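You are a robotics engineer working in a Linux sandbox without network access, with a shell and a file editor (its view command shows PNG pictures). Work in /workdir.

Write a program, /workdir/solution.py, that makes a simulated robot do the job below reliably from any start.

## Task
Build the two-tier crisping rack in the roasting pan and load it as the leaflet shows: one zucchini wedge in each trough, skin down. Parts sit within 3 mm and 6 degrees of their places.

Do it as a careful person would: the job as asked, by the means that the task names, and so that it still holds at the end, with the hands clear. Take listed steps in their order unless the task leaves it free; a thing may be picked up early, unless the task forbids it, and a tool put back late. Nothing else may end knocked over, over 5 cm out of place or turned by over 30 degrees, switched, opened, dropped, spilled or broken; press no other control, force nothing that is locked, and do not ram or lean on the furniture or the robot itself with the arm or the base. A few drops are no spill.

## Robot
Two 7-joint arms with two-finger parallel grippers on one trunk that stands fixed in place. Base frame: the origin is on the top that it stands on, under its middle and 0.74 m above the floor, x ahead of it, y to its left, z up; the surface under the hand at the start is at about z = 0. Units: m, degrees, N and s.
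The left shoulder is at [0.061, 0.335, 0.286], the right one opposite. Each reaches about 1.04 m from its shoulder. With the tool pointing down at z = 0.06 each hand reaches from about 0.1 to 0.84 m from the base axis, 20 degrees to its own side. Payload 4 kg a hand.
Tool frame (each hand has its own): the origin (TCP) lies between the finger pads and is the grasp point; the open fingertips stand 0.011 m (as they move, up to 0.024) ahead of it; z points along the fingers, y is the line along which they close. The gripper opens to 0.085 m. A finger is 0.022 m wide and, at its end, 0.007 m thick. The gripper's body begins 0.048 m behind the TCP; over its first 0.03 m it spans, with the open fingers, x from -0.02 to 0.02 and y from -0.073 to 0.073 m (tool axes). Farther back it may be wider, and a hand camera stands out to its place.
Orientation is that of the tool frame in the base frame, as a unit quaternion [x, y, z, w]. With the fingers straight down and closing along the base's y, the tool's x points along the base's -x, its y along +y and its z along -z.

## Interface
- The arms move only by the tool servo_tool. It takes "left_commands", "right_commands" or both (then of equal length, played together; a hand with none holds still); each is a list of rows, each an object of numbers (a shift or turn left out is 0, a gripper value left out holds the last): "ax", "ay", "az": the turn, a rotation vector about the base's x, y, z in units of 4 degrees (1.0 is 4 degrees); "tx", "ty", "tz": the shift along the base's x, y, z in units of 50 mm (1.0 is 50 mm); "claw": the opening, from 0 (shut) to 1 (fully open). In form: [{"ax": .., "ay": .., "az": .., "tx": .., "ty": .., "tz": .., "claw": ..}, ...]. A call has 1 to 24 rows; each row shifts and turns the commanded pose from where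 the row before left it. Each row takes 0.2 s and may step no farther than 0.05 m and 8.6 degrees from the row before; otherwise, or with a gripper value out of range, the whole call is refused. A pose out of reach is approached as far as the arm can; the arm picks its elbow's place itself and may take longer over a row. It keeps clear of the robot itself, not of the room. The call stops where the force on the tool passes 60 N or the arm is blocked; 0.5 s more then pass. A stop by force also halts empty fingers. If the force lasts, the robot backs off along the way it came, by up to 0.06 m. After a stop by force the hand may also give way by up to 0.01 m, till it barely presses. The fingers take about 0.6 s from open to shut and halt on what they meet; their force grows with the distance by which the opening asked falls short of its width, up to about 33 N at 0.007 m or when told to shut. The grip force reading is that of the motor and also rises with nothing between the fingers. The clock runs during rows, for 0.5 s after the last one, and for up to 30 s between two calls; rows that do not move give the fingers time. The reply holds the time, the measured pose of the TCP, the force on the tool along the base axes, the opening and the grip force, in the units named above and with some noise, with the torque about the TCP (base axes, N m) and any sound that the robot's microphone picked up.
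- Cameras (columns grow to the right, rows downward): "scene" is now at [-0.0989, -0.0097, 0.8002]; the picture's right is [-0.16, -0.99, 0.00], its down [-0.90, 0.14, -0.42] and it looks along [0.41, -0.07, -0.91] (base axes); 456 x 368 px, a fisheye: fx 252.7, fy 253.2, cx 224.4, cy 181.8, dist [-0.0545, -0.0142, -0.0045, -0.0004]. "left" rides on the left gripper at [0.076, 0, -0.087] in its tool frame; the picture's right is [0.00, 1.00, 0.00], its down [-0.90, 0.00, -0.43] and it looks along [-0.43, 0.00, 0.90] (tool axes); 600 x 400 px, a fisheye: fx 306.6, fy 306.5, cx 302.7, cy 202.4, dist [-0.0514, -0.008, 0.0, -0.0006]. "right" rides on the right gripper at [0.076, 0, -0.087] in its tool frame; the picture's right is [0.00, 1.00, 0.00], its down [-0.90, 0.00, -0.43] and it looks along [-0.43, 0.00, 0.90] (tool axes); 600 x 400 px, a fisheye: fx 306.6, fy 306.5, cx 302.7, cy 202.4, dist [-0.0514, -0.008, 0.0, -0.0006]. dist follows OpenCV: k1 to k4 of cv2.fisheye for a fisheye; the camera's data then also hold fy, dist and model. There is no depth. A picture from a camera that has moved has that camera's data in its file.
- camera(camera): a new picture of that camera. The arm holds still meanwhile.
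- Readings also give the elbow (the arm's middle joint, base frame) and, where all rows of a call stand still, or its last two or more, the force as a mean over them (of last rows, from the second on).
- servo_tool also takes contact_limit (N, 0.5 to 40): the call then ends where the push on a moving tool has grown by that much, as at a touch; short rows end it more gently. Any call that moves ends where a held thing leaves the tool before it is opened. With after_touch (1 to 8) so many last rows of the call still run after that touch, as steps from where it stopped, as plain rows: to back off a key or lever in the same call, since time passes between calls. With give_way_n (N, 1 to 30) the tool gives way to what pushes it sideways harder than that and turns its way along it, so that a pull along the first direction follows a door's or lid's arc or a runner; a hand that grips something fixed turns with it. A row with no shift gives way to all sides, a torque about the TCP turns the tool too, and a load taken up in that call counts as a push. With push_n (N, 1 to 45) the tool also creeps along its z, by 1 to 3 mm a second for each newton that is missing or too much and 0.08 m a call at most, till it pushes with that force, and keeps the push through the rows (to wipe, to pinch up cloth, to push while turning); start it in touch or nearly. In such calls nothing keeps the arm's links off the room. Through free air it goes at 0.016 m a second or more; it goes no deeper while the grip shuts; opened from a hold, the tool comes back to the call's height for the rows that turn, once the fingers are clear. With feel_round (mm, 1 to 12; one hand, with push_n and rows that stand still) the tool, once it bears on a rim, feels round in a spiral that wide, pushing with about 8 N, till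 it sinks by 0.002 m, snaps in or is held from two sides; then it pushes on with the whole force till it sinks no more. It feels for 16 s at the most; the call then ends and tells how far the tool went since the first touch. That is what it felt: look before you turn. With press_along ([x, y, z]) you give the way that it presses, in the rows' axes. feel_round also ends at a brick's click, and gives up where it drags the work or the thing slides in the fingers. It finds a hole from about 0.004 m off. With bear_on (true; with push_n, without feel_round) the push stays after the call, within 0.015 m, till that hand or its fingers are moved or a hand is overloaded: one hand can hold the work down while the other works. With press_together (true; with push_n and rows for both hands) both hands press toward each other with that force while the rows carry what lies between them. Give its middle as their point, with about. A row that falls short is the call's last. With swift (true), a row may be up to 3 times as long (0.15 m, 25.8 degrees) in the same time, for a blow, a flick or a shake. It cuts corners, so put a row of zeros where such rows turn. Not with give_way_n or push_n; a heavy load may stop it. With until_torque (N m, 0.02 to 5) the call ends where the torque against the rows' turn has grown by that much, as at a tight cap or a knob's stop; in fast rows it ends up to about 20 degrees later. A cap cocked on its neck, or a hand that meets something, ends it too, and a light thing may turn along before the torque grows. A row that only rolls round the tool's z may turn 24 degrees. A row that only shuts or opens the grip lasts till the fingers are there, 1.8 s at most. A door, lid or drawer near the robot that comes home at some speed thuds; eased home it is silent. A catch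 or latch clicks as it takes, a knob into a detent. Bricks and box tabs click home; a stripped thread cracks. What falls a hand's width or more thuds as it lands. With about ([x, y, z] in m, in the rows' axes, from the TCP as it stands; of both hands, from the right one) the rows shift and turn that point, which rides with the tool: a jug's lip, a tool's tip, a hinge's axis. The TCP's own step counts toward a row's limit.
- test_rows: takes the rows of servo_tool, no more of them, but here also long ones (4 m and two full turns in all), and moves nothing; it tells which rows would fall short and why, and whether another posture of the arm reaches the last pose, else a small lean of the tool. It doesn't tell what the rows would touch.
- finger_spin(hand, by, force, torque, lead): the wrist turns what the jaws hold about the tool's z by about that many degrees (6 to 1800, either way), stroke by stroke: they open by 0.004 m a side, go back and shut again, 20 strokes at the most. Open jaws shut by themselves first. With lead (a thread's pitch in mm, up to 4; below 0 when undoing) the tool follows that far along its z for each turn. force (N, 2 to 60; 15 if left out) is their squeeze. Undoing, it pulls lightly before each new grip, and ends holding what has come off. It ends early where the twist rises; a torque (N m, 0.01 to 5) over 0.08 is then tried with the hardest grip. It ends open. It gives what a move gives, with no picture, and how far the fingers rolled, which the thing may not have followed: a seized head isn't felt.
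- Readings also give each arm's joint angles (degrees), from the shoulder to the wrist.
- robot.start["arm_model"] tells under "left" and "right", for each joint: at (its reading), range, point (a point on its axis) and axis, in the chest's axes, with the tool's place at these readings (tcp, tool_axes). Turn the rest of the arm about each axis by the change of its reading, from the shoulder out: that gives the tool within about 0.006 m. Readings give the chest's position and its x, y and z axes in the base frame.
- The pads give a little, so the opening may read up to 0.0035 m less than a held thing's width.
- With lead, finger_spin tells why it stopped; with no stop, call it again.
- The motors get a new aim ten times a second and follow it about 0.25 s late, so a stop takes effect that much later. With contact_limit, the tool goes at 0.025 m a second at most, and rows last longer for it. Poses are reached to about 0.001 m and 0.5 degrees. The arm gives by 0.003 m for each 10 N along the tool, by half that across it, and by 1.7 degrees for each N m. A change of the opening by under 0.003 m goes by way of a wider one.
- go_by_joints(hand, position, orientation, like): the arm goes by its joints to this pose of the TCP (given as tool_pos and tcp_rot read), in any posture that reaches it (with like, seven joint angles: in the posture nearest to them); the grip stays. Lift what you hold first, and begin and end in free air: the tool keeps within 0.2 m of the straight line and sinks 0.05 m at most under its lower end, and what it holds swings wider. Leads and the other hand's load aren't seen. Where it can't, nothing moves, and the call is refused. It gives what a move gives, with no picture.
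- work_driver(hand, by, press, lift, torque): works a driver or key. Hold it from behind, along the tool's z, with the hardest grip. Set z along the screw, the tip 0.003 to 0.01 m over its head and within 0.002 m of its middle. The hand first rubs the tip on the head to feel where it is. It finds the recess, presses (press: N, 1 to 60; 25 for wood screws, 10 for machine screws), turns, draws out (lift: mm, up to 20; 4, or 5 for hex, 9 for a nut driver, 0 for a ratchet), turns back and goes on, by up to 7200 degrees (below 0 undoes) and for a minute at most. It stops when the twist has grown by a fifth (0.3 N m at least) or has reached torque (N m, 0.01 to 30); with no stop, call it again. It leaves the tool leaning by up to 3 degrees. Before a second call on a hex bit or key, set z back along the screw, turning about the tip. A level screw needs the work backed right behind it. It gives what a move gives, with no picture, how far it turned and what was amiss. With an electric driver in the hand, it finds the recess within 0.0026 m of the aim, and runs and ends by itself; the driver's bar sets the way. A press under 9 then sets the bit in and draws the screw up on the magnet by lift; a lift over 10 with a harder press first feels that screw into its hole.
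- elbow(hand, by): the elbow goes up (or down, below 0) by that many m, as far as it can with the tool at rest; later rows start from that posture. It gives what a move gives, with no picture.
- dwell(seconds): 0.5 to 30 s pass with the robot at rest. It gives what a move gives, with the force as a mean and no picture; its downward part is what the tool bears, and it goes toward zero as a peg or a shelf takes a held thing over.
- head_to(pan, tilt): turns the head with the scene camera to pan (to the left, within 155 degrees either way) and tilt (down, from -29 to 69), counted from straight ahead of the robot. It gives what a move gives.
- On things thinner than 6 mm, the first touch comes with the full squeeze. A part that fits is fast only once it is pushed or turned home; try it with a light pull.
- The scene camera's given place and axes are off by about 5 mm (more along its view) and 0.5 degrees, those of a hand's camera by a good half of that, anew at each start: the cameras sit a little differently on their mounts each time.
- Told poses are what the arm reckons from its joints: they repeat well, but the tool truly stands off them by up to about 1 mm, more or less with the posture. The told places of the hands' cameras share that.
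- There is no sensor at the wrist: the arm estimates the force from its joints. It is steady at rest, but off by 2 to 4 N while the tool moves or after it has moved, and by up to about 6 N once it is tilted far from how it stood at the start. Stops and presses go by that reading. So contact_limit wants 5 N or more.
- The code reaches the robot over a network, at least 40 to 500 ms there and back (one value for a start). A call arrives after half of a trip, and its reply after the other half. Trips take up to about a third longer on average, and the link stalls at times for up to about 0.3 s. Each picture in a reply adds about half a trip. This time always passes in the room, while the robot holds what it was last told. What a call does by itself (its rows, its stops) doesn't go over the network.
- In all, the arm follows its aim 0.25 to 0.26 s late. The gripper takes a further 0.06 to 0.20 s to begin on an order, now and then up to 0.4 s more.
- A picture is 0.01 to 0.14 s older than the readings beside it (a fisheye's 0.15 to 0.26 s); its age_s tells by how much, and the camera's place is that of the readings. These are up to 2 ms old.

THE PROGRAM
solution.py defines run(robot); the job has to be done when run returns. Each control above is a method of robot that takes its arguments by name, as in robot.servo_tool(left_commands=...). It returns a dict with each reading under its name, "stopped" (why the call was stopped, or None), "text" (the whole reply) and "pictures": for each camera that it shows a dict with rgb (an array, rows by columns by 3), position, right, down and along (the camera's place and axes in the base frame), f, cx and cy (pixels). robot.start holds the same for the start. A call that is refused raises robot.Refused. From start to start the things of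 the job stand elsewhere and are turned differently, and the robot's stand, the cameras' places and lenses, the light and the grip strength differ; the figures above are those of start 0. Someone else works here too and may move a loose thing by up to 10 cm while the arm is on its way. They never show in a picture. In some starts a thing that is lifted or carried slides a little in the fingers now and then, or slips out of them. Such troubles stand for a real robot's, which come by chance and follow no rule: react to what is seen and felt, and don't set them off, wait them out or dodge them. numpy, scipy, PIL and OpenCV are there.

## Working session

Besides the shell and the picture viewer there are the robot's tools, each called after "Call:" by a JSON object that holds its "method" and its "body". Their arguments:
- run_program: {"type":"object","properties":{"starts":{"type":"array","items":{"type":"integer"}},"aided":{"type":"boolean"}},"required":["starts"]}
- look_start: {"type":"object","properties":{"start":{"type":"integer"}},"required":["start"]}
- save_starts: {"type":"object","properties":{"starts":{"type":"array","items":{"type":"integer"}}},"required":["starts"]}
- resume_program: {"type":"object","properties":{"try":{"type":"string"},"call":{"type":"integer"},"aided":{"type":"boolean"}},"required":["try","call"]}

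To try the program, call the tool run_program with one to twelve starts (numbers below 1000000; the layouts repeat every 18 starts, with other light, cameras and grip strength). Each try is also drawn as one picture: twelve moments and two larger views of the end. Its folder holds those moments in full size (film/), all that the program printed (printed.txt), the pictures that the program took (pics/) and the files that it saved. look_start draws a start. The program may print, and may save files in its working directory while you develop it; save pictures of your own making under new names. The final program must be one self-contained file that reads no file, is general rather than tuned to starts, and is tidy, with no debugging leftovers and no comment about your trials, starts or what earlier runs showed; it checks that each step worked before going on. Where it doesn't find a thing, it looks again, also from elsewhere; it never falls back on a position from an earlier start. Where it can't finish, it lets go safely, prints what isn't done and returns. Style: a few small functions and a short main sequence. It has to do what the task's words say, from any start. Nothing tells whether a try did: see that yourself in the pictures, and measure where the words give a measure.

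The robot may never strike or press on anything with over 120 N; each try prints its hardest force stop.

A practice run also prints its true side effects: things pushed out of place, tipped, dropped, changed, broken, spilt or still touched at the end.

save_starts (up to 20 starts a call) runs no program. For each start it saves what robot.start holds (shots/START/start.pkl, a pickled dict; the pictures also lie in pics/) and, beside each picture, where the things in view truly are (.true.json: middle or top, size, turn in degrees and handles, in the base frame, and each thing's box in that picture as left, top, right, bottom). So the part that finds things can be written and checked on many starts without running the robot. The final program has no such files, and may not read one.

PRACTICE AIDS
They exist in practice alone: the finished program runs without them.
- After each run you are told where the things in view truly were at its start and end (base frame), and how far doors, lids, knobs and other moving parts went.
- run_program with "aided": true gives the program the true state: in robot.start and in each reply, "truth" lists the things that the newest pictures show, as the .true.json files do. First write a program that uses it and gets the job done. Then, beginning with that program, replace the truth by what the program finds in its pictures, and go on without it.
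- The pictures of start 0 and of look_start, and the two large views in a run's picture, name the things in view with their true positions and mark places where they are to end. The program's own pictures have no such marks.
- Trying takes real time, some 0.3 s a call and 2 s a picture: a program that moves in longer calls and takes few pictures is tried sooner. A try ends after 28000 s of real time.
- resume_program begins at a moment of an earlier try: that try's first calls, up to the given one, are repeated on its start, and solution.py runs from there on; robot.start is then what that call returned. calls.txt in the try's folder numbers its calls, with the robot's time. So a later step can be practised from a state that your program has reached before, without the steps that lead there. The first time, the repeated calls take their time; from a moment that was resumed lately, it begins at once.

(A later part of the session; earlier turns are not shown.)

```bash
cd /workdir && cat src/d_find.py src/e_scene.py src/f_arm.py
```

```text
# ---------------------------------------------------------------- finding things

MAT_COLOUR = np.array([115, 145, 165])


def calibrate(pictures, mount):
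    """A hand camera's true mount, from its own finger pads, and its colour gain, from the mat."""
    views = [View(picture, mount) for picture in pictures]
    colours, blue = (np.concatenate([getattr(v, k)[(v.clear > 0) & (v.grey > 50)] for v in views]) for k in ("colour", "blue"))
    gain = MAT_COLOUR / np.median(colours[blue > np.percentile(blue, 92) - 5], axis=0)
    view = View({**pictures[0], "rgb": np.max([picture["rgb"] for picture in pictures], axis=0)}, mount, gain)
    grey, view.grey = view.grey, np.minimum(view.grey, 90)
    pads, _ = fit([view], PADS, pose(p=HAND_CAMERA), [0.004] * 3 + [0.3] * 3, (20, 14, 10, 6, 4))
    view.grey = grey
    pads, share = fit([view], PADS, pads, [0.004] * 3 + [0.2] * 3, (3, 2, 2))
    return pose(p=HAND_CAMERA) @ inv(pads) @ mount, gain, share


def plane(area, z, cell):
    """A grid of points at one height over an area (lowest and highest x, y)."""
    xs, ys = (np.arange(low, high, cell) for low, high in np.transpose(area))
    return np.stack(np.broadcast_arrays(xs[:, None], ys[None], float(z)), -1)


def direction(x, y, sign):
    """An edge's direction as a complex number; without a sign, opposite directions count alike."""
    return (x + 1j * y) ** (1 if sign else 2)


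def edge_map(views, model, points, cell):
    """The edge directions that the views agree on at these points."""
    total, count = np.zeros(points.shape[:2], np.complex64), np.full(points.shape[:2], 0.5, np.float32)
    for view in views:
        uv, ray = view.project(points), view.camera[:3, 3] - points
        weight = np.clip(4 * ray[..., 2] / np.linalg.norm(ray, axis=2) - 2.2, 0, 1) * (sample(view.clear, uv) > 0.99)
        image = cv2.GaussianBlur(sample(getattr(view, model.channel), uv), (0, 0), model.blur / cell)
        slope = direction(*np.gradient(np.atleast_3d(image), axis=(0, 1)), model.sign).sum(2)
        total, count = total + weight * slope / (abs(slope) + direction(model.contrast, 0, model.sign).real), count + weight
    return (model.sign or 1) * total / count


def search(views, model, area, poses, count):
    """The best few matches for the model's outline from above, anywhere in the area, in one of these poses."""
    cell, maps, scores = 1.5 * model.blur, {}, []
    for T in poses:
        edges = model.edges(apply(inv(T), (0, 0, 10)))
        places, outward = apply(T, edges[:, :3]), unit(edges[:, 6:] @ T[:2, :3].T)
        z = round(np.median(places[:, 2]), 3)
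        points = plane(area, z, cell)
        if z not in maps:
            maps[z] = edge_map(views, model, points, cell)
        cells = np.int32(np.round(places[:, :2] / cell))
        middle = abs(cells).max()
        kernel = np.zeros((2 * middle + 1,) * 2, complex)
        np.add.at(kernel, tuple((cells + middle).T), direction(*outward.T, model.sign) / len(cells))
        scores.append(sum(cv2.filter2D(np.float32(part(maps[z])), -1, part(kernel).copy(), borderType=cv2.BORDER_CONSTANT)
                          for part in (np.real, np.imag)))
    best, which = np.max(scores, axis=0), np.argmax(scores, axis=0)
    found = []
    for _ in range(count):
        i, j = np.unravel_index(best.argmax(), best.shape)
        found.append((shift(*points[i, j, :2]) @ poses[which[i, j]], float(best[i, j])))
        cv2.circle(best, (int(j), int(i)), int(0.018 / cell), -1, -1)
    return found


class Thing:
    """A thing on the mat; with a base (another thing or an arm) it moves along with that."""

    def __init__(self, model, T, share=0.0):
        self.model, self.local, self.share, self.base = model, T, share, None

    @property
    def pose(self):
        return self.base.pose @ self.local if self.base else self.local

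    def put(self, T, base):
        self.base, self.local = base, inv(base.pose) @ T if base else T

    def balls(self):
        return moved(self.pose, self.model.balls)

    def overlaps(self, others):
        return any(clearance(self.balls(), other.balls()) < -0.005 for other in others)


def refine(views, model, T, freedom):
    """The best of the fits that begin at T and at poses round it."""
    scale = np.r_[freedom[:3], np.radians(freedom[3:])]
    loose = np.diag(scale)[np.array(freedom) > [0.001] * 3 + [1] * 3]
    best, share = fit(views, model, T, freedom)
    for step in [k * axis for axis in loose for k in (-2, 2, -4.5, 4.5)]:
        other, other_share = fit(views, model, T @ nudge(step), freedom)
        if other_share > share + 0.04:
            best, share = other, other_share
    return best, share


def find(views, model, area, poses, count, marker=None):
    """Likely things of one model; a marker is a part of it that is easier to search for."""
    found = []
    for T, _ in search(views, marker or model, area, poses, count):
        near = sorted(views, key=lambda view: apart(view.camera, T))[:7]
        if marker is HANDLE:
            T, _ = fit(near, HANDLE, T, (0.003, 0.003, 0.004, 0.05, 0.05, 3), (5, 3, 2))
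        for reaches in ((9, 6, 4), (5, 3, 2, 2)):
            T, share = fit(near, model, T, model.freedom, reaches)
        found.append(Thing(model, T, share))
    return found


def resting(heights, step, span=180, tipped=np.eye(4)):
    return [upright(Z * z, yaw) @ tipped for z in heights for yaw in range(-span // 2, span // 2, step)]


def find_parts(views, model, area):
    """Likely trays, posts or wedges, in every way that they can lie."""
    if model is TRAY:
        return [tray for z in (0.008, 0.035, 0.066) for tray in find(views, TRAY, area, resting([z], 5), 6, HANDLE)]
    if model is POST:
        return (find(views, POST, area, [shift(z=0.037), shift(z=0.049)], 20, CAP) +
                find(views, POST, area, resting((0.0095, 0.022, 0.042), 8, tipped=pose(rot(Y, 90))), 20, SHINE))
    on_side = pose(rot(X, 90 + WEDGE_HALF_ANGLE)) @ shift(z=-WEDGE_RADIUS)
    return (find(views, WEDGE, area, resting((0.002, 0.016, 0.076), 10), 22) +
            find(views, WEDGE, area, resting((0.002, 0.016, 0.076), 10, 360, shift(y=-0.0145) @ on_side), 16))


def find_cloth(views, area):
    """Balls over heaps of cloth and other reddish clutter, taken to rise from their edges."""
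    points = plane(area, 0.01, 0.004)
    reddish, seen = np.ones(points.shape[:2], bool), np.zeros(points.shape[:2], bool)
    for view in views:
        uv = view.project(points)
        usable = (sample(view.clear, uv) > 0.99) & (unit(view.camera[:3, 3] - points)[..., 2] > 0.75)
        reddish, seen = reddish & (~usable | (sample(view.red, uv) > 16)), seen | usable
    heap = cv2.morphologyEx(np.uint8(reddish & seen), cv2.MORPH_OPEN, np.ones((6, 6), np.uint8))
    points[..., 2] = np.minimum(0.0045 * cv2.distanceTransform(heap, cv2.DIST_L2, 3) - 0.008, 0.105)
    points = points[::2, ::2][heap[::2, ::2] > 0]
    return np.c_[points, np.full(len(points), 0.005)]


def find_mat(picture):
    """The y of the mat's right and left edge, from the head camera's picture of the strip round the robot."""
    view = View(picture, camera_pose(picture))
    points = plane([(-0.06, -1.2), (0.06, 1.2)], 0, 0.004)
    uv = view.project(points)
    blue = sample(cv2.GaussianBlur(view.blue, (0, 0), 1), uv)
    seen = (sample(view.clear, uv) > 0.99) & (sample(view.colour, uv)[..., 2] > 40)
    mat = cv2.morphologyEx(np.uint8(seen & (blue > np.percentile(blue[seen], 80) - 7)), cv2.MORPH_OPEN, np.ones((7, 7)))
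    ys = points[0, mat.any(0), 1]
    return ys.min(), ys.max()


# ---------------------------------------------------------------- the arms

TRAVEL_HEIGHT = 0.23


class Trouble(Exception):
    """A step did not go as planned."""


def steps(start, end, length=0.03, angle=6):
    """Poses on the straight way from start to end."""
    count = 1 + int(max(np.linalg.norm((end - start)[:3, 3]) / length, np.linalg.norm(rotation_between(start, end)) / angle))
    return [between(start, end, (k + 1) / count) for k in range(count)]


class Arm:
    def __init__(self, robot, hand):
        self.robot, self.hand = robot, hand
        self.read(robot.start)
        self.mount, self.gain = inv(self.pose) @ camera_pose(robot.start["pictures"][hand]), None

    def read(self, reply):
        self.pose = pose(Rotation.from_quat(reply[self.hand + "_tcp_rot"]).as_matrix(), reply[self.hand + "_tool_pos"])
        self.opening, self.stopped = min(reply[self.hand + "_grip_width"], FULL_OPENING), reply.get("stopped")

    def balls(self):
        return np.r_[moved(self.pose, hand_balls(FULL_OPENING)), arm_at(self.hand, solve_arm(self.hand, self.pose))[1]]

    def rows(self, path):
        return [dict(zip(("tx", "ty", "tz", "ax", "ay", "az"), np.r_[(b - a)[:3, 3] / 0.05, rotation_between(a, b) / 4].tolist()))
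                for a, b in zip([self.pose] + path, path)]

    def servo(self, rows, **options):
        for k in range(0, len(rows), 24):
            self.read(self.robot.servo_tool(**{self.hand + "_commands": rows[k:k + 24]}, **options))
            if self.stopped:
                break

    def check_at(self, T, tolerance):
        if self.stopped or np.linalg.norm((self.pose - T)[:3, 3]) > tolerance:
            raise Trouble(f"the {self.hand} hand did not get there: {self.stopped or 'it fell short'}")

    def slide(self, T, length=0.03):
        """Moves the tool along a straight line."""
        self.servo(self.rows(steps(self.pose, T, length)))
        self.check_at(T, 0.006)

    def sweep(self, T):
        """Moves the tool in an arc that keeps the arm's posture, without dipping."""
        a, b = solve_arm(self.hand, self.pose), solve_arm(self.hand, T)
        shares = np.linspace(0, 1, 2 + int(max(abs(b - a).max() / 3, apart(self.pose, T) / 0.025)))[1:]
        path = [at_height(arm_at(self.hand, a + (b - a) * k)[0], between(self.pose, T, k)[2, 3]) for k in shares[:-1]] + [T]
        self.servo(self.rows([step for p, q in zip([self.pose] + path, path) for step in steps(p, q, 0.04, 8)]))
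        self.check_at(T, 0.01)

    def go(self, T):
        """Moves by the joints to a pose in free air and takes the elbow-up posture there."""
        q, s = solve_arm(self.hand, T).tolist(), SIDE[self.hand]
        try:
            self.read(self.robot.go_by_joints(hand=self.hand, position=T[:3, 3].tolist(),
                                              orientation=Rotation.from_matrix(T[:3, :3]).as_quat().tolist(),
                                              like=[-s * q[0], q[1], 0, q[2], s * q[3], q[4], s * q[5]]))
        except self.robot.Refused:
            self.sweep(T)
        self.check_at(T, 0.01)

    def rise(self, z=TRAVEL_HEIGHT):
        """Lifts the tool to this height, at first straight up."""
        if self.pose[2, 3] < z - 0.01:
            clear = shift(z=min(0.05, z - self.pose[2, 3])) @ self.pose
            top = overhead(self.hand, self.pose, z)
            self.servo(self.rows(steps(self.pose, clear, 0.012) + steps(clear, top)))
            self.check_at(top, 0.02)

    def lower(self, T):
        """Moves down to T, gently at the end, unless it touches; returns how far above T it ended."""
        near = shift(z=0.009) @ T
        for end, length in ((near, 0.005), (T, 0.0015)):
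            self.servo(self.rows(steps(self.pose, end, length)), contact_limit=6)
            if self.stopped:
                break
        return self.pose[2, 3] - T[2, 3]

    def grip(self, opening):
        self.servo([{"claw": opening / FULL_OPENING}, {}])

    def snap(self):
        self.read(self.robot.dwell(seconds=0.5))
        return self.robot.camera(camera=self.hand)["pictures"][self.hand], self.pose, self.opening

    def view(self, picture, tool, opening):
        view = View(picture, tool @ self.mount, self.gain)
        view.hide(moved(tool, np.r_[finger_balls(opening), hand_balls(opening)]))
        view.clear[int(0.91 * len(view.clear)):] = 0
        return view

    def look(self):
        return self.view(*self.snap())

    def tour(self, poses):
        """Views from all these poses; the first tour also calibrates the camera."""
        shots = []
        for T in poses:
            self.go(T)
            shots.append(self.snap())
        if self.gain is None:
            self.mount, self.gain, _ = calibrate([picture for picture, _, _ in shots], self.mount)
        return [self.view(*shot) for shot in shots]
```

```bash
cd /workdir && cat src/g_plan.py src/h_cell.py src/i_job.py
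```

```text
# ---------------------------------------------------------------- choosing hand, part and grip

Grip = namedtuple("Grip", "width opening squeeze release hover count least_share")
Move = namedtuple("Move", "cost arm part turned grasp seat placed")

GRIPS = {"tray": Grip(0.012, 0.022, 0, 0.018, 0.05, 2, 0.3),
         "post": Grip(0.019, 0.028, 0, 0.027, 0.07, 4, 0.5),
         "wedge": Grip(0.031, 0.036, 0.027, 0.033, 0.055, 8, 0.4)}
RIDGE_GRIP = Grip(0.014, 0.02, 0.014, 0.02, 0.055, 0, 0)


def symmetries(model):
    """The turns that leave a part as it is."""
    if model is POST:
        return [pose(rot(X, flip) @ rot(Z, yaw)) for flip in (0, 180) for yaw in range(0, 360, 30)]
    return [pose(rot(Z, yaw)) for yaw in (0, 180)]


def grasps(model):
    """Tool poses in the part's frame, each with a cost for being less than ideal."""
    def at(point, lean, depth):
        return pointing_down(point, 0, lean) @ shift(z=depth - fingertip(GRIPS[model.name].width))

    def shallow(lean, reach):
        return (reach - 0.011 * abs(np.sin(np.radians(lean)))) / np.cos(np.radians(lean))

    if model is TRAY:
        return [(at((0, 0, 0.036), lean, 0.012), (lean / 25) ** 2) for lean in (0, -10, 10, -20, 20)]
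    if model is WEDGE:
        return [(at((x, 0, 0.001), lean, shallow(lean, 0)), (x / 0.045) ** 2 + (lean / 14) ** 2)
                for x in np.arange(-0.04, 0.041, 0.01) for lean in (0, -7, 7, -14, 14, -21, 21)]
    return ([(at((0, 0, 0.003), lean, 0.015), (lean / 45) ** 2) for lean in (0, -15, 15, -30, 30)] +
            [(at((0, 0, 0), lean, shallow(90 - abs(lean), 0.0075)), 1.5) for lean in (-45, 45, -58, 58, -90, 90)])


def squared(thing):
    """A part's pose as it rests: not under the table, and a post upright or with its y axis level."""
    balls = thing.balls()
    T = shift(z=max(0, (balls[:, 3] - balls[:, 2]).max())) @ thing.pose
    if thing.model is POST and tilt_of(T) < 30:
        return upright(T[:3, 3], 0)
    if thing.model is POST:
        across = unit(np.cross(Z, T[:3, 2]))
        return pose(np.c_[np.cross(across, T[:3, 2]), across, T[:3, 2]], T[:3, 3])
    return T


def effort(cell, arm, tool, grip, obstacles):
    """A cost for bringing the tool down to this pose, infinite where it can't be done."""
    if tool[2, 2] > -0.45:
        return np.inf
    q = solve_arm(arm.hand, tool)
    margin = min(joint_margin(q), joint_margin(solve_arm(arm.hand, shift(z=grip.hover) @ tool)))
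    if margin < 0:
        return np.inf
    fingers, hand = moved(tool, finger_balls(grip.opening)), moved(tool, hand_balls(grip.opening))
    links = arm_at(arm.hand, q)[1]
    body = np.r_[hand, links]
    finger_gap = clearance(fingers, obstacles, 0.1)
    body_gap = min(clearance(body, obstacles, 0.1), clearance(hand, np.r_[arm_base(arm.hand), links[:7]]),
                   (hand[:, 2] - hand[:, 3]).min() - 0.02, (body[:, 1] - body[:, 3]).min() - cell.right_edge - 0.01)
    if finger_gap < -0.001 or body_gap < 0.001 or (fingers[:, 2] - fingers[:, 3]).min() < -0.004:
        return np.inf
    return (3 * np.exp(-finger_gap / 0.002) + 3 * np.exp(-body_gap / 0.008) + 2 * np.exp(-margin / 5) +
            0.3 * (q[5] / 160) ** 2 + 0.3 * (tilt_of(tool) / 45) ** 2)


def best_pick(cell, arm, part, grasp, obstacles, like):
    """The cost and the part's turned pose for the easiest way to take it with this grasp."""
    options = [(np.inf, None)]
    for T in (squared(part) @ S for S in symmetries(part.model)):
        tool = T @ grasp
        change = 0 if like is None else np.linalg.norm(rotation_between(like, tool))
        if change > 35:
            continue
        failures = sum(np.linalg.norm((tool - failed)[:3, 3]) < 0.012 and np.linalg.norm(rotation_between(tool, failed)) < 25
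                       for failed in cell.failed_picks)
        options.append((effort(cell, arm, tool, GRIPS[part.model.name], obstacles) + 4 * failures + change / 30, T))
    return min(options, key=lambda option: option[0])


def best_place(cell, arm, seats, grasp, obstacles):
    """The cost, the seat and the part's turn for the easiest way to set it down with this grasp."""
    model = seats[0].model
    return min(((effort(cell, arm, seat.pose @ S @ grasp, GRIPS[model.name], obstacles) + 0.01 * k, seat, S)
                for k, seat in enumerate(seats) for S in symmetries(model)), key=lambda option: option[0])


def place_obstacles(cell, arm, seat, part=None):
    """Fingers that hold a wedge reach into the trough, so its tray does not count."""
    return cell.obstacles(arm, [part, seat.base.part if seat.model is WEDGE else None])


def plan(cell, arms, parts, seats, like=None):
    """The easiest move of one of these parts to one of these seats; with like, the tool is turned about like that."""
    best = Move(np.inf, *[None] * 6)
    for arm in arms:
        round_seat = place_obstacles(cell, arm, seats[0], parts[0] if len(parts) == 1 else None)
        round_parts = [cell.obstacles(arm, [part]) for part in parts]
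        for grasp, penalty in sorted(grasps(seats[0].model), key=lambda option: option[1]):
            if penalty < best.cost:
                place_cost, seat, placed = best_place(cell, arm, seats, grasp, round_seat)
                for part, obstacles in zip(parts, round_parts):
                    if penalty + place_cost < best.cost:
                        pick_cost, turned = best_pick(cell, arm, part, grasp, obstacles, like)
                        if penalty + place_cost + pick_cost < best.cost:
                            best = Move(penalty + place_cost + pick_cost, arm, part, turned, grasp, seat, placed)
    return best


def ridge_grasps():
    """Tool poses that take a wedge's ridge between the fingertips, to slide it where it lies."""
    return [pointing_down((0, 0, 0.018), yaw, lean) @ shift(z=-0.011 * abs(np.tan(np.radians(lean))) - fingertip(0.014))
            for yaw in (0, 180) for lean in (0, -10, 10, -20, 20, -30, 30)]


def plan_slide(cell, part, end):
    """The cost, the arm and the grasp for sliding a wedge to this pose."""
    return min(((sum(effort(cell, arm, T @ grasp, RIDGE_GRIP, obstacles) for T in (squared(part), end)) / 4, arm, grasp)
                for arm in cell.arms for obstacles in [cell.obstacles(arm, [part])] for grasp in ridge_grasps()),
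               key=lambda option: option[0])


def plan_freeing(cell, part, seats):
    """The cost of taking a hemmed-in wedge after the best small sideways shove, and where that leaves it."""
    start, local, options = squared(part), part.local, [(np.inf, None)]
    others = np.vstack([cell.cloth] + [thing.balls() for thing in cell.things if thing is not part])
    least = min(clearance(moved(start, WEDGE.balls), others), 0.002) - 0.0005
    for y, yaw in product((-0.03, -0.019, -0.012, -0.006, 0.006, 0.012, 0.019, 0.03), (0, -12, 12)):
        end = start @ upright((0, y, 0), yaw)
        if all(clearance(moved(T, WEDGE.balls), others) > least for T in steps(start, end, 0.005)):
            cost = plan_slide(cell, part, end)[0] + 20 * abs(y) + abs(yaw) / 25
            part.local = end
            options.append((cost + plan(cell, cell.arms, [part], seats[:1]).cost, end))
            part.local = local
    return min(options, key=lambda option: option[0])


# ---------------------------------------------------------------- what is known of the mat

class Seat:
    """The place of one part, given in the frame of the part in another seat."""

    def __init__(self, model, name, base=None, offset=np.eye(4)):
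        self.model, self.name, self.base, self.offset = model, name, base, offset
        self.part = None

    @property
    def pose(self):
        return self.base.part.pose @ self.offset if self.base else self.offset

    def misfit(self):
        """How far its part is off, as a share of the 3 mm and 6 degrees allowed."""
        if not self.part:
            return np.inf
        off = inv(self.pose) @ self.part.pose
        angle = min(np.linalg.norm(rotation_between(np.eye(4), off @ S)) for S in symmetries(self.model))
        return max(np.linalg.norm(off[:3, 3]) / 0.003, (tilt_of(off) if self.model is POST else angle) / 6)


LEAST_SHARE = {"tray": 0.35, "post": 0.4, "wedge": 0.4, "roasting pan": 0.3, "platter": 0.3}


class Cell:
    def __init__(self, robot):
        self.arms = [Arm(robot, hand) for hand in SIDE]
        robot.head_to(pan=0, tilt=68)
        self.right_edge, self.left_edge = find_mat(robot.camera(camera="scene")["pictures"]["scene"])
        self.things, self.cloth, self.failed_picks = [], np.zeros((0, 4)), []

    def parking(self, arm):
        return pointing_down((0.27, np.clip(0.6 * SIDE[arm.hand], self.right_edge + 0.17, self.left_edge), 0.33), 0)

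    def park(self, arms):
        for arm in sorted(arms, key=lambda arm: -SIDE[arm.hand] * arm.pose[1, 3]):
            if not np.allclose(arm.pose, self.parking(arm), atol=0.02):
                arm.rise()
                arm.go(self.parking(arm))

    def make_room(self, arm):
        self.park([other for other in self.arms if other is not arm])

    def obstacles(self, arm, but):
        other, = [other for other in self.arms if other is not arm]
        parked = self.parking(other)
        return np.vstack([MAST, self.cloth, arm_base(other.hand), moved(parked, hand_balls(FULL_OPENING)),
                          arm_at(other.hand, solve_arm(other.hand, parked))[1]] +
                         [thing.balls() for thing in self.things if thing not in but])

    def all(self, model):
        return [thing for thing in self.things if thing.model is model]

    def update(self, thing, views, freedom=None):
        """Fits a thing to these views, with its load and what is held masked; tells whether the last view shows it."""
        covers = [other for other in self.things if other is not thing and other.base and
                  (other.base in self.arms or thing in (other.base, other.base.base))]
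        views = [view.without(covers) for view in views]
        T, _ = refine(views, thing.model, thing.pose, freedom or thing.model.freedom)
        _, thing.share = fit(views[-1:], thing.model, T, (0.0005,) * 3 + (0.1,) * 3, (2, 2))
        if thing.share > LEAST_SHARE[thing.model.name]:
            thing.put(T, thing.base)
            return True
        return False

    def tour(self):
        """Views of the whole mat from both hand cameras."""
        views, ys = [], np.linspace(self.right_edge + 0.2, self.left_edge - 0.2, 8)
        self.park(self.arms)
        for arm in self.arms:
            s = SIDE[arm.hand]
            own = sorted(ys[s * ys > -0.05], key=lambda y: -s * y)
            spots = [(0.26, y, 0.25) for y in own] + [(0.43, y - s * 0.07, 0.25) for y in own[::-1]]
            views += arm.tour([pointing_down(spot, -90 * s) for spot in spots])
            self.park([arm])
        return views

    def identify(self, views):
        area = [(0.03, self.right_edge + 0.02), (0.6, self.left_edge - 0.02)]
        pan, platter, leaflet = (find(views, model, area, resting([0], 3, span), 1)[0]
                                 for model, span in ((PAN, 180), (PLATTER, 180), (LEAFLET, 90)))
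        self.things, self.cloth = [pan, platter, leaflet], find_cloth(views, area)
        for model in (TRAY, WEDGE, POST):
            grip = GRIPS[model.name]
            for part in sorted(find_parts(views, model, area), key=lambda part: -part.share + 0.15 * (tilt_of(part.pose) > 35 and model is WEDGE)):
                x, y, _ = apply(inv(leaflet.pose), part.pose[:3, 3])
                if (part.share > grip.least_share and len(self.all(model)) < grip.count and (x < -0.005 or abs(y) > 0.23)
                        and not part.overlaps(self.things)):
                    self.things.append(part)


# ---------------------------------------------------------------- moving one part

IN_HAND = (0.003, 0.0005, 0.003, 1, 3, 0.4)
SEATED = {"tray": (0.002, 0.002, 0.0007, 0.3, 0.3, 1), "post": (0.001, 0.001, 0.001, 2, 2, 0.01),
          "wedge": (0.003, 0.001, 0.0007, 5, 1, 2)}
CARRY_HEIGHT = 0.135
PLACE_HOVER = 0.04


def approach(cell, arm, part, grasp_pose, grip):
    """Comes to hover over a part and looks at it on the way; grasp_pose() tells where the tool is to go."""
    cell.make_room(arm)
    arm.rise()
    arm.go(overhead(arm.hand, shift(z=grip.hover) @ grasp_pose() @ shift(z=-0.08), TRAVEL_HEIGHT))
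    arm.grip(FULL_OPENING)
    views = [arm.look()]
    for thing in cell.things:
        if thing.model in (PLATTER, WEDGE, POST) and not thing.base and thing is not part and apart(thing.pose, part.pose) < (
                0.2 if thing.model is PLATTER else 0.11):
            cell.update(thing, views)
    if not cell.update(part, views):
        raise Trouble(f"the {part.model.name} is not where it was")
    arm.grip(grip.opening)
    arm.slide(shift(z=grip.hover) @ grasp_pose())
    if not cell.update(part, views + [arm.look()]):
        raise Trouble(f"the {part.model.name} is not where it was")
    arm.slide(shift(z=grip.hover - 0.005) @ grasp_pose())


def pick_up(cell, move):
    arm, part, grip = move.arm, move.part, GRIPS[move.part.model.name]
    latest = [move.turned @ move.grasp]

    def grasp_pose():
        again = plan(cell, [arm], [part], [move.seat], latest[0])
        if not again.arm:
            raise Trouble(f"there is no room to take the {part.model.name}")
        latest[:] = again.turned @ again.grasp, again.turned
        return latest[0]

    approach(cell, arm, part, grasp_pose, grip)
    tool, turned = latest
    cell.failed_picks.append(tool)
    gap = arm.lower(shift(z=-0.0015) @ tool) - 0.0015
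    if gap > 0.003:
        raise Trouble(f"the fingers landed on something beside the {part.model.name}")
    if arm.stopped:
        arm.slide(shift(z=0.001) @ arm.pose)
    arm.grip(grip.squeeze)
    if abs(arm.opening - grip.width) > 0.003:
        raise Trouble(f"the fingers did not close on the {part.model.name}")
    part.put(turned, arm)
    arm.rise(CARRY_HEIGHT + arm.pose[2, 3] - part.balls()[:, 2].min())
    check_held(cell, arm, part, [])
    cell.failed_picks.pop()


def check_held(cell, arm, part, views):
    if abs(arm.opening - GRIPS[part.model.name].width) > 0.003 or (views and not cell.update(part, views, IN_HAND)):
        raise Trouble(f"the {part.model.name} slipped from the fingers")


def set_down(cell, arm, part, seat, placed):
    """Carries the part to its seat, measuring both on the way, and lets go once it is down."""
    def tool():
        return seat.pose @ placed @ inv(part.local)

    def measure(views):
        check_held(cell, arm, part, views[-1:])
        if seat.base and not cell.update(seat.base.part, views):
            raise Trouble(f"the {seat.base.model.name} is not where it was")

    height = CARRY_HEIGHT + tool()[2, 3] - moved(seat.pose, part.model.balls)[:, 2].min()
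    arm.sweep(overhead(arm.hand, tool() @ shift(x=-0.04), height))
    views = [arm.look()]
    measure(views)
    for _ in range(3):
        arm.slide(shift(z=PLACE_HOVER) @ tool())
        measure(views + [arm.look()])
        arm.slide(shift(z=PLACE_HOVER - 0.005) @ tool())
        gap = arm.lower(shift(z=-0.003) @ tool()) - 0.003
        if gap < (0.009 if part.model is WEDGE else 0.003):
            break
        arm.slide(shift(z=0.02) @ arm.pose, 0.01)
    else:
        raise Trouble(f"the {part.model.name} would not go into its place")
    if part.model is WEDGE and arm.stopped:
        arm.slide(shift(z=0.0007) @ arm.pose)
    arm.grip(GRIPS[part.model.name].release)
    part.put(seat.pose, seat.base and seat.base.part)
    seat.part = part
    arm.slide(shift(z=0.07) @ arm.pose, 0.012)


def verify(cell, arm, seat):
    arm.grip(FULL_OPENING)
    views = [arm.look()]
    cell.update(seat.base.part, views)
    if not cell.update(seat.part, views, SEATED[seat.model.name]):
        raise Trouble(f"the {seat.name} is not in its place")


def shove(cell, part, way):
    """Slides a wedge by its ridge; way is the shift and turn in its own frame."""
    _, arm, grasp = plan_slide(cell, part, squared(part) @ way)
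    approach(cell, arm, part, lambda: squared(part) @ grasp, RIDGE_GRIP)
    start = squared(part)
    arm.lower(start @ grasp)
    arm.grip(RIDGE_GRIP.squeeze)
    arm.servo(arm.rows(steps(arm.pose, start @ way @ grasp, 0.003, 2)), contact_limit=8)
    arm.grip(0.03)
    part.put(arm.pose @ inv(grasp), part.base)
    arm.slide(shift(z=0.07) @ arm.pose, 0.012)
    arm.grip(FULL_OPENING)
    cell.update(part, [arm.look()])


def fill_one(cell, seats):
    """Brings a loose part into one of these empty seats."""
    model = seats[0].model
    parts = [part for part in cell.all(model) if not part.base]
    if not parts:
        raise Trouble(f"no loose {model.name} was found")
    move = plan(cell, cell.arms, parts, seats)
    if model is WEDGE and move.cost > 4.5:
        cost, end, part = min((plan_freeing(cell, part, seats) + (part,) for part in parts), key=lambda option: option[0])
        if cost + 1 < move.cost:
            return shove(cell, part, inv(squared(part)) @ end)
    if not move.arm:
        raise Trouble(f"no {model.name} is within reach")
    pick_up(cell, move)
    set_down(cell, move.arm, move.part, move.seat, move.placed)
    verify(cell, move.arm, move.seat)


def run(robot):
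    cell = Cell(robot)
    cell.identify(cell.tour())
    pan = Seat(PAN, "roasting pan")
    pan.part = cell.all(PAN)[0]
    lower = Seat(TRAY, "lower tray", pan, shift(z=PAN_FLOOR))
    upper = Seat(TRAY, "upper tray", lower, shift(z=TRAY_HEIGHT + POST_BODY))
    posts = [Seat(POST, "post", lower, shift(x, y, TRAY_HEIGHT + POST_BODY / 2)) for x, y in SOCKETS]
    below, above = ([Seat(WEDGE, "wedge", tray, shift(0, y, TROUGH_FLOOR)) for y in TROUGHS] for tray in (lower, upper))
    try:
        for seats in ([lower], below, posts, [upper], above):
            while any(not seat.part for seat in seats):
                fill_one(cell, [seat for seat in seats if not seat.part])
    except Trouble as trouble:
        print(trouble)
        return
    cell.park(cell.arms)
```

```bash
cd /workdir && cat dbg_tail.py dev.py viz.py; ls runs
```

```text
# ======== development only
import pickle as _pk, time as _tm, traceback as _tb
_R = None
_N = open('notes.txt', 'w')
def note(*a):
    print('%3d %5.0f' % (_R._n, _R.t), *a, file=_N, flush=True)
class Logged:
    def __init__(s, r):
        s._r = r; s.start = r.start; s.Refused = r.Refused; s._f = open('log.pkl', 'wb'); s._n = 0; s.t = 0; s.truth = []; s._dump('start', {}, r.start)
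    def _dump(s, n, kw, o):
        if isinstance(o, dict):
            s.t = o.get('t', s.t)
            if n == 'camera': s.truth = o.get('truth', [])
            o = dict(o); o['pictures'] = {c: {**p, 'rgb': cv2.imencode('.png', p['rgb'])[1]} for c, p in o.get('pictures', {}).items()}
        _pk.dump((n, kw, o), s._f); s._f.flush()
    def __getattr__(s, n):
        def f(**kw):
            s._n += 1
            try: o = getattr(s._r, n)(**kw)
            except s.Refused as e:
                s._dump(n, kw, str(e)); note('REFUSED', n, str(e)[:90]); raise
            s._dump(n, kw, o); s.latest = o
            if o.get('stopped') and 'contact_limit' not in kw: note('STOP', n, o['stopped'])
            for h in SIDE:
                if h + '_elbow' in o and n in ('servo_tool', 'go_by_joints') and (h + '_commands' in kw or kw.get('hand') == h):
                    T = pose(Rotation.from_quat(o[h + '_tcp_rot']).as_matrix(), o[h + '_tool_pos'])
                    d = np.linalg.norm(arm_at(h, solve_arm(h, T))[1][7, :3] - o[h + '_elbow'])
                    if d > 0.08 and abs(d - s.__dict__.get('_d', 0)) > 0.04: note('elbow off %.2f' % d, h, n, o[h + '_elbow']); s._d = d
            return o
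        return f
_TN = {'tray': ('trough tray', 0.024), 'post': ('rack post', 0), 'wedge': ('zucchini wedge', 0.0145), 'roasting pan': ('roasting pan', 0.012)}
def _vs(thing):
    if thing.model.name not in _TN: return ''
    name, c = _TN[thing.model.name]; p = apply(thing.pose, Z * c)
    ts = [t for t in _R.truth if t['name'] == name]
    if not ts: return ''
    t = min(ts, key=lambda t: np.linalg.norm(p - t['centre']))
    return 'err %s tilt %.0f/%s' % (((p - t['centre']) * 1000).round(1).tolist(), tilt_of(thing.pose), t['tilt'])
def _wrap(owner, name, after):
    g = globals() if owner is None else None
    f = g[name] if g else getattr(owner, name)
    def w(*a, **k):
        r = f(*a, **k); after(r, *a, **k); return r
    if g: g[name] = w
    else: setattr(owner, name, w)
_U = open('fits.pkl', 'wb')
def _update(cell, thing, views, freedom=None, _f=Cell.update):
    before = thing.pose; r = _f(cell, thing, views, freedom)
    d = inv(before) @ thing.pose
    note('  fit', thing.model.name, 'held' if thing.base in cell.arms else '', len(views), '%.2f' % thing.share, 'OK' if r else 'NO', (d[:3, 3] * 1000).round(1).tolist(), rotation_between(np.eye(4), d).round(1).tolist(), _vs(thing))
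    _pk.dump(dict(n=_R._n, name=thing.model.name, before=before, after=thing.pose, share=thing.share, ok=r, held=thing.base in cell.arms, freedom=freedom, views=[(v.n, v.camera, v.gain, v.tool, v.opening) for v in views],
                  things=[(t.model.name, t.pose, bool(t.base)) for t in cell.things]), _U); _U.flush()
    return r
Cell.update = _update
def _snap(arm, _f=Arm.snap):
    p, T, w = _f(arm); p['n'] = _R._n; return p, T, w
Arm.snap = _snap
def _view(r, arm, picture, tool, opening): r.n, r.gain, r.tool, r.opening = picture['n'], arm.gain, tool, opening
_wrap(Arm, 'view', _view)
_wrap(Arm, 'lower', lambda r, arm, T: note('  lower gap %.1f' % (r * 1000), 'touch' if arm.stopped else '', 'xy', ((arm.pose - T)[:2, 3] * 1000).round(1).tolist(), _R.latest[arm.hand + '_contact_force']))
_wrap(Arm, 'grip', lambda r, arm, w: w < 0.034 and note('  grip %.3f -> %.4f' % (w, arm.opening), _R.latest[arm.hand + '_grasp_force']))
def _ident(r, cell, views, *a):
    note('found', ' '.join('%s%s%.2f' % (t.model.name[:2], 'L' if tilt_of(t.pose) > 35 else '', t.share) for t in cell.things))
    _pk.dump(dict(n=_R._n, name='survey', views=[(v.n, v.camera, v.gain, v.tool, v.opening) for v in views], edges=(cell.right_edge, cell.left_edge), things=[(t.model.name, t.pose, bool(t.base)) for t in cell.things]), _U); _U.flush()
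_wrap(Cell, 'identify', _ident)
def _pick(cell, move, _f=pick_up):
    T = move.turned @ move.grasp
    note('PICK', move.part.model.name, move.arm.hand, 'cost %.1f' % move.cost, move.part.pose[:3, 3].round(3).tolist(), 'yaw %.0f lean %.0f off %.0f' % (yaw_of(T), tilt_of(move.grasp), apply(move.grasp, Z * 0.023)[0] * 1000), '->', move.seat.name, move.seat.offset[:2, 3].tolist()); return _f(cell, move)
pick_up = _pick
def _shove(cell, part, way, _f=shove):
    note('SHOVE', part.pose[:3, 3].round(3).tolist(), (way[:3, 3] * 1000).round(1).tolist(), round(yaw_of(way))); return _f(cell, part, way)
shove = _shove
_wrap(None, 'verify', lambda r, cell, arm, seat: note('SEATED', seat.name, 'misfit %.2f' % seat.misfit(), ((inv(seat.pose) @ seat.part.pose)[:3, 3] * 1000).round(1).tolist()))
def _init(s, m): note('TROUBLE', m); Exception.__init__(s, m)
Trouble.__init__ = _init
def run(robot, _f=run):
    global _R
    _R = Logged(robot)
    _f(_R)
    note('END')
import glob,sys,time,os
_src=''.join(open(f).read() for f in sorted(glob.glob('/workdir/src/[a-z]_*.py')))
open('/tmp/SRC.py','w').write(_src)
exec(compile(_src,'/tmp/SRC.py','exec'))
from viz import *
np.set_printoptions(precision=4,suppress=True,linewidth=170)
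def toolof(o,h): return pose(Rotation.from_quat(o[h+'_tcp_rot']).as_matrix(),o[h+'_tool_pos'])
def shots(run):
    out=[]; 
    for i,(n,kw,o) in enumerate(log(run)):
        if not isinstance(o,dict): continue
        if 'left_tool_pos' in o: last=o
        if n=='camera':
            c=kw['camera']; out.append(dict(i=i,cam=c,pic=o['pictures'][c],tool=None if c=='scene' else toolof(last,c),w=last.get(c+'_grip_width',0.085),truth=o.get('truth',[]),t=last['t']))
    return out
def issurvey(s): return s['tool'] is not None and abs(s['tool'][2,3]-0.25)<0.003 and abs(s['tool'][0,3]-0.3)<0.003
def load(run,only=issurvey,verbose=False):
    S=shots(run); V=[]
    for h in SIDE:
        Sh=[s for s in S if s['cam']==h and issurvey(s)][:8]
        mount,gain,share=calibrate([s['pic'] for s in Sh],inv(Sh[0]['tool'])@camera_pose(Sh[0]['pic']))
        if verbose: print(run,h,len(Sh),(mount[:3,3]*1000).round(1),gain.round(2),round(share,2))
        for s in S:
            if s['cam']==h and only(s):
                v=View(s['pic'],s['tool']@mount,gain); w=min(s['w'],0.0853)
                v.hide(moved(s['tool'],np.r_[finger_balls(w),hand_balls(w)])); v.shot=s; v.tool=s['tool']; v.hand=h; V.append(v)
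    V.sort(key=lambda v:v.shot['i'])
    return V,S
RUNS=sorted([os.path.basename(p) for p in glob.glob('/workdir/runs/00[78]_*')],key=lambda r:int(r.split('start')[1])%18)
def draw(v,items,k=2,mask=True,crop=None):
    im=np.clip(v.colour,0,255).astype(np.uint8)
    if mask: im[...,0]=np.where(v.clear>0,im[...,0],np.minimum(255,im[...,0].astype(int)+50))
    im=cv2.resize(im,None,fx=k,fy=k,interpolation=cv2.INTER_CUBIC)
    for m,T in items:
        e=m.edges(apply(inv(T),v.camera[:3,3])); uv=v.project(apply(T,e[:,:3]))
        for p in uv: cv2.circle(im,tuple(np.round(((p+0.5)*k-0.5)*16).astype(int).tolist()),14,(255,0,255),-1,cv2.LINE_AA,4)
    if crop is not None:
        c=((v.project(np.array(crop[0],float))+0.5)*k).astype(int); r=int(crop[1]*k)
        im=cv2.getRectSubPix(im,(2*r,2*r),(float(c[0]),float(c[1])))
    return im
def truths(S,name):
    d={}
    for s in S:
        if s['tool'] is not None and not issurvey(s): continue
        for t in s['truth']:
            if t['name']==name: d[tuple(t['centre'])]=t
    return list(d.values())
def mosaic(V,area,z,cell=0.001):
    P=plane(area,z,cell); best=np.full(P.shape[:2],-1.0); out=np.zeros(P.shape[:2]+(3,),np.float32)
    for v in V:
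        uv=v.project(P); w=unit(v.camera[:3,3]-P)[...,2]*(sample(v.clear,uv)>0.99); m=w>best
        out[m]=sample(v.colour,uv)[m]; best[m]=w[m]
    return np.clip(out,0,255).astype(np.uint8)[::-1,::-1].copy()
def fits(run):
    f=open(glob.glob(f'/workdir/runs/{run}*/fits.pkl')[0],'rb'); L=[]
    while True:
        try: L.append(pickle.load(f))
        except EOFError: return L
_LOG={}
def getlog(run):
    if run not in _LOG: _LOG.clear(); _LOG[run]=log(run)
    return _LOG[run]
def mkview(run,rec):
    n,cam,gain,tool,w=rec; o=getlog(run)[n][2]; hand,p=list(o['pictures'].items())[0]
    a=Arm.__new__(Arm); a.mount,a.gain=inv(tool)@cam,gain; v=a.view(p,tool,w); v.truth=o.get('truth',[]); v.tool=tool; v.hand=hand; v.n=n; v.w=w; return v
MODELS={m.name:m for m in (PAN,TRAY,POST,WEDGE,PLATTER,LEAFLET)}
import pickle, cv2, numpy as np, json, glob
def st(i): return pickle.load(open(f'/workdir/shots/{i}/start.pkl','rb'))
def tru(i,c='scene'): return json.load(open(f'/workdir/shots/{i}/pics/000_{c}.true.json'))['things']
def save(n,rgb,s=1):
    if s!=1: rgb=cv2.resize(rgb,None,fx=s,fy=s,interpolation=cv2.INTER_CUBIC)
    cv2.imwrite(f'/workdir/v/{n}.png',rgb[...,::-1])
def grid(ims,n):
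    ims=list(ims)
    while len(ims)%n: ims.append(np.zeros_like(ims[0]))
    return np.vstack([np.hstack(ims[i:i+n]) for i in range(0,len(ims),n)])
def pk(run,name):
    o=pickle.load(open(glob.glob(f'/workdir/runs/{run}*/c_{name}.pkl')[0],'rb')); return list(o['pictures'].values())[0]
def fl(p): return p['rgb'][::-1,::-1].copy()
def log(run):
    f=open(glob.glob(f'/workdir/runs/{run}*/log.pkl')[0],'rb'); L=[]
    while True:
        try: n,kw,o=pickle.load(f)
        except EOFError: return L
        if isinstance(o,dict):
            for p in o['pictures'].values(): p['rgb']=cv2.imdecode(p['rgb'],1)
        L.append((n,kw,o))
002_start3
003_start0
004_start0
005_start0
006_start20
006_start21
006_start22
007_start36
007_start37
007_start38
007_start39
007_start41
007_start42
007_start43
007_start45
007_start48
007_start49
007_start50
007_start51
008_start40
008_start44
008_start46
008_start47
008_start52
008_start53
009_start0
009_start1
009_start4
```

```bash
cd /workdir && ls runs/009_start0 runs/009_start0/film | head -40; ls v | tail -40; head -c 5000 runs/009_start0/notes.txt; cat runs/009_start0/printed.txt | head
```

```text
runs/009_start0:
calls.txt
film
film.png
fits.pkl
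log.pkl
notes.txt
pics
printed.txt
solution.py

runs/009_start0/film:
00_0s.png
01_15s.png
02_34s.png
03_57s.png
04_78s.png
05_104s.png
06_124s.png
07_149s.png
08_183s.png
09_217s.png
10_263s.png
11_293s.png
a.png
all1.png
all2.png
b.png
c.png
l0.png
r0.png
s0.png
 54    78 found ro0.60 pl0.66 le0.65 tr0.63 tr0.59 we0.90 we0.89 we0.81 we0.79 we0.69 we0.60 we0.59 we0.53 po0.80 po0.78 po0.77 po0.74
 54    78 PICK tray right cost 0.3 [0.418, -0.448, 0.011] yaw 0 lean 10 off -2 -> lower tray [0.0, 0.0]
 58    94   fit tray  1 0.84 OK [1.8, -0.1, 0.5] [0.0, -0.1, -0.1] err [1.3, 1.9, -0.9] tilt 0/0
 59    96   grip 0.022 -> 0.0215 0.1
 62    98   fit tray  2 0.77 OK [-0.2, -0.1, 0.3] [0.0, -0.2, -0.1] err [1.0, 1.8, -0.6] tilt 0/0
 65   104   lower gap -0.6  xy [-0.2, -0.4] [0.0, -0.1, 0.7]
 66   105   grip 0.000 -> 0.0119 32.8
 70   112   fit tray held 1 0.60 OK [0.3, -0.1, 0.3] [0.1, 0.1, -0.0] err [-0.8, 0.5, 0.1] tilt 0/0
 70   112   fit roasting pan  1 0.97 OK [0.3, -2.0, -0.1] [0.0, 0.0, -0.2] err [-1.0, 1.5, -1.5] tilt 0/0
 73   115   fit tray held 1 0.67 OK [-0.2, -0.1, -0.0] [0.0, 0.0, -0.0] err [-0.9, 0.5, -0.6] tilt 0/0
 73   115   fit roasting pan  2 0.60 OK [-0.2, 0.3, -0.1] [-0.0, -0.0, -0.0] err [-1.2, 1.8, -1.6] tilt 0/0
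 76   119   lower gap 5.0 touch xy [0.3, -0.1] [0.5, 0.3, -2.2]
 77   121   grip 0.018 -> 0.0183 0.1
 81   125   fit roasting pan  1 0.73 OK [0.4, -0.8, 0.3] [0.0, 0.0, 0.0] err [-0.9, 1.0, -1.3] tilt 0/0
 81   125   fit tray  1 0.87 OK [0.6, 1.1, 0.7] [0.0, -0.1, 0.3] err [-0.3, 1.1, -0.6] tilt 0/0
 81   125 SEATED lower tray misfit 0.46 [0.6, 1.1, 0.7]
 81   125 PICK wedge left cost 0.5 [0.44, 0.089, 0.012] yaw 56 lean 0 off 10 -> wedge [0.0, -0.036]
 87   143   fit platter  1 0.69 OK [-0.3, -0.8, 0.2] [0.0, 0.0, 0.0] 
 87   143   fit wedge  1 0.96 OK [-1.3, 1.2, 1.9] [-1.2, 1.7, -0.0] err [-0.4, -0.1, -2.0] tilt 1/0
 91   148   fit wedge  2 0.93 OK [0.4, -0.7, 1.0] [-2.5, -0.6, -0.2] err [-0.2, 0.1, -1.1] tilt 2/0
 94   153   lower gap -0.2  xy [0.2, 0.4] [-1.4, -1.2, 0.7]
 95   154   grip 0.027 -> 0.0304 8.5
 99   160   fit wedge held 1 0.80 OK [-1.7, 0.3, -2.5] [-0.1, 1.1, -0.1] err [-1.1, 0.2, -3.8] tilt 1/2
 99   160   fit tray  1 0.92 OK [0.1, -0.9, 0.4] [0.1, 0.0, -0.3] err [-0.3, 0.2, -0.2] tilt 0/0
102   163   fit wedge held 1 0.85 OK [0.8, -0.0, 0.8] [-0.0, -0.4, -0.1] err [-0.5, 0.3, -2.3] tilt 1/3
102   163   fit tray  2 0.87 OK [-0.0, -0.2, -0.1] [0.0, 0.0, 0.0] err [-0.3, -0.0, -0.3] tilt 0/0
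105   168   lower gap 6.1 touch xy [0.3, 0.1] [-2.2, 0.1, 1.3]
107   169   grip 0.033 -> 0.0331 0.2
111   174   fit tray  1 0.83 OK [0.0, 1.3, 0.3] [0.0, 0.0, 0.1] err [-0.2, 0.3, 0.0] tilt 0/0
111   174   fit wedge  1 0.73 OK [0.8, -0.3, -0.1] [-0.1, -0.1, -0.1] err [0.0, 0.0, -0.2] tilt 0/0
111   174 SEATED wedge misfit 0.28 [0.8, -0.3, -0.1]
111   174 PICK wedge right cost 0.5 [0.24, 0.192, 0.013] yaw 15 lean 0 off 20 -> wedge [0.0, 0.084]
117   192   fit platter  1 0.90 OK [-2.1, 1.7, -0.2] [0.0, 0.0, 0.2] 
117   192   fit wedge  1 0.96 OK [-3.3, 0.4, -2.2] [0.8, -0.1, 0.2] err [-1.3, 1.1, -1.8] tilt 4/3
117   192   fit wedge  1 0.97 OK [-0.9, 0.6, 0.1] [-1.2, 1.5, 1.5] err [-1.1, 1.3, -1.4] tilt 3/0
117   192   fit wedge  1 0.94 OK [-1.4, 0.7, 0.9] [-0.4, -0.4, 0.3] err [-0.2, 1.2, -1.0] tilt 1/1
121   196   fit wedge  2 0.94 OK [-0.3, -0.3, -0.2] [-1.3, 0.3, -0.0] err [-0.5, 1.2, -1.2] tilt 0/1
124   202   lower gap -0.7  xy [0.6, 0.5] [0.7, -0.2, 2.3]
125   203   grip 0.027 -> 0.0304 9.6
129   210   fit wedge held 1 0.91 OK [-2.3, 0.4, -2.3] [-0.1, 1.6, -0.1] err [-1.8, 0.7, -3.3] tilt 2/2
129   210   fit tray  1 0.84 OK [-0.4, 1.1, -0.3] [-0.1, -0.1, 0.1] err [-0.8, 1.5, -0.3] tilt 0/0
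132   212   fit wedge held 1 0.96 OK [0.1, 0.0, 0.1] [0.0, 0.2, -0.0] err [-1.8, 0.9, -2.7] tilt 0/2
132   212   fit tray  2 0.74 OK [-0.1, -0.1, -0.2] [0.0, -0.0, 0.0] err [-0.9, 1.4, -0.4] tilt 0/0
135   217   lower gap 7.2 touch xy [0.6, 0.3] [0.0, -0.2, 0.7]
137   219   grip 0.033 -> 0.0336 0.0
141   223   fit tray  1 0.81 OK [0.2, 0.1, 0.1] [0.1, 0.0, -0.0] err [-0.6, 1.5, -0.4] tilt 0/0
141   223   fit wedge  1 0.91 OK [2.6, 0.3, -0.1] [-8.8, -0.1, -0.9] err [-0.5, 2.0, -0.3] tilt 9/6
141   223 SEATED wedge misfit 1.47 [2.6, 0.3, -0.1]
141   223 PICK wedge left cost 1.1 [0.444, -0.049, -0.0] yaw -121 lean 0 off 0 -> wedge [0.0, 0.036]
147   239   fit wedge  1 0.88 OK [-0.5, -3.6, -5.9] [-0.3, 0.4, -0.2] err [1.2, -0.1, -6.8] tilt 2/0
151   243   fit wedge  2 0.88 OK [-1.3, 0.4, 4.7] [-1.2, 0.6, -0.0] err [0.2, -0.8, -2.1] tilt 1/0
154   249   lower gap 0.1  xy [-1.2, 0.3] [-2.0, -1.0, 1.8]
155   250   grip 0.027 -> 0.0304 8.9
160   264   fit wedge held 1 0.92 OK [-0.5, -1.0, -3.0] [0.2, 1.6, -0.3] err [0.2, -0.7, -2.3] tilt 1/1
160   264   fit tray  1 0.89 OK [0.1, -1.2, 0.1] [-0.0, 0.0, -0.2] err [-0.5, 0.3, -0.3] tilt 0/0
163   266   fit wedge held 1 0.91 OK [0.1, -0.2, 0.5] [0.0, -0.3, -0.0] err [-0.3, -0.6, -2.1] tilt 0/1
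163   266   fit tray  2 0.85 OK [0.0, 0.0, 0.0] [-0.0, 0.0, 0.0] err [-0.4, 0.3, -0.3] tilt 0/0
164   268 elbow off 0.08 left servo_tool [0.1259, 0.055, 0.597]
166   271   lower gap 5.3 touch xy [0.6, -0.3] [-2.7, 0.4, 1.7]
168   273   grip 0.033 -> 0.0331 0.1
172   277   fit tray  1 0.87 OK [0.2, -0.8, -0.3] [-0.1, -0the wedge is not where it was
```

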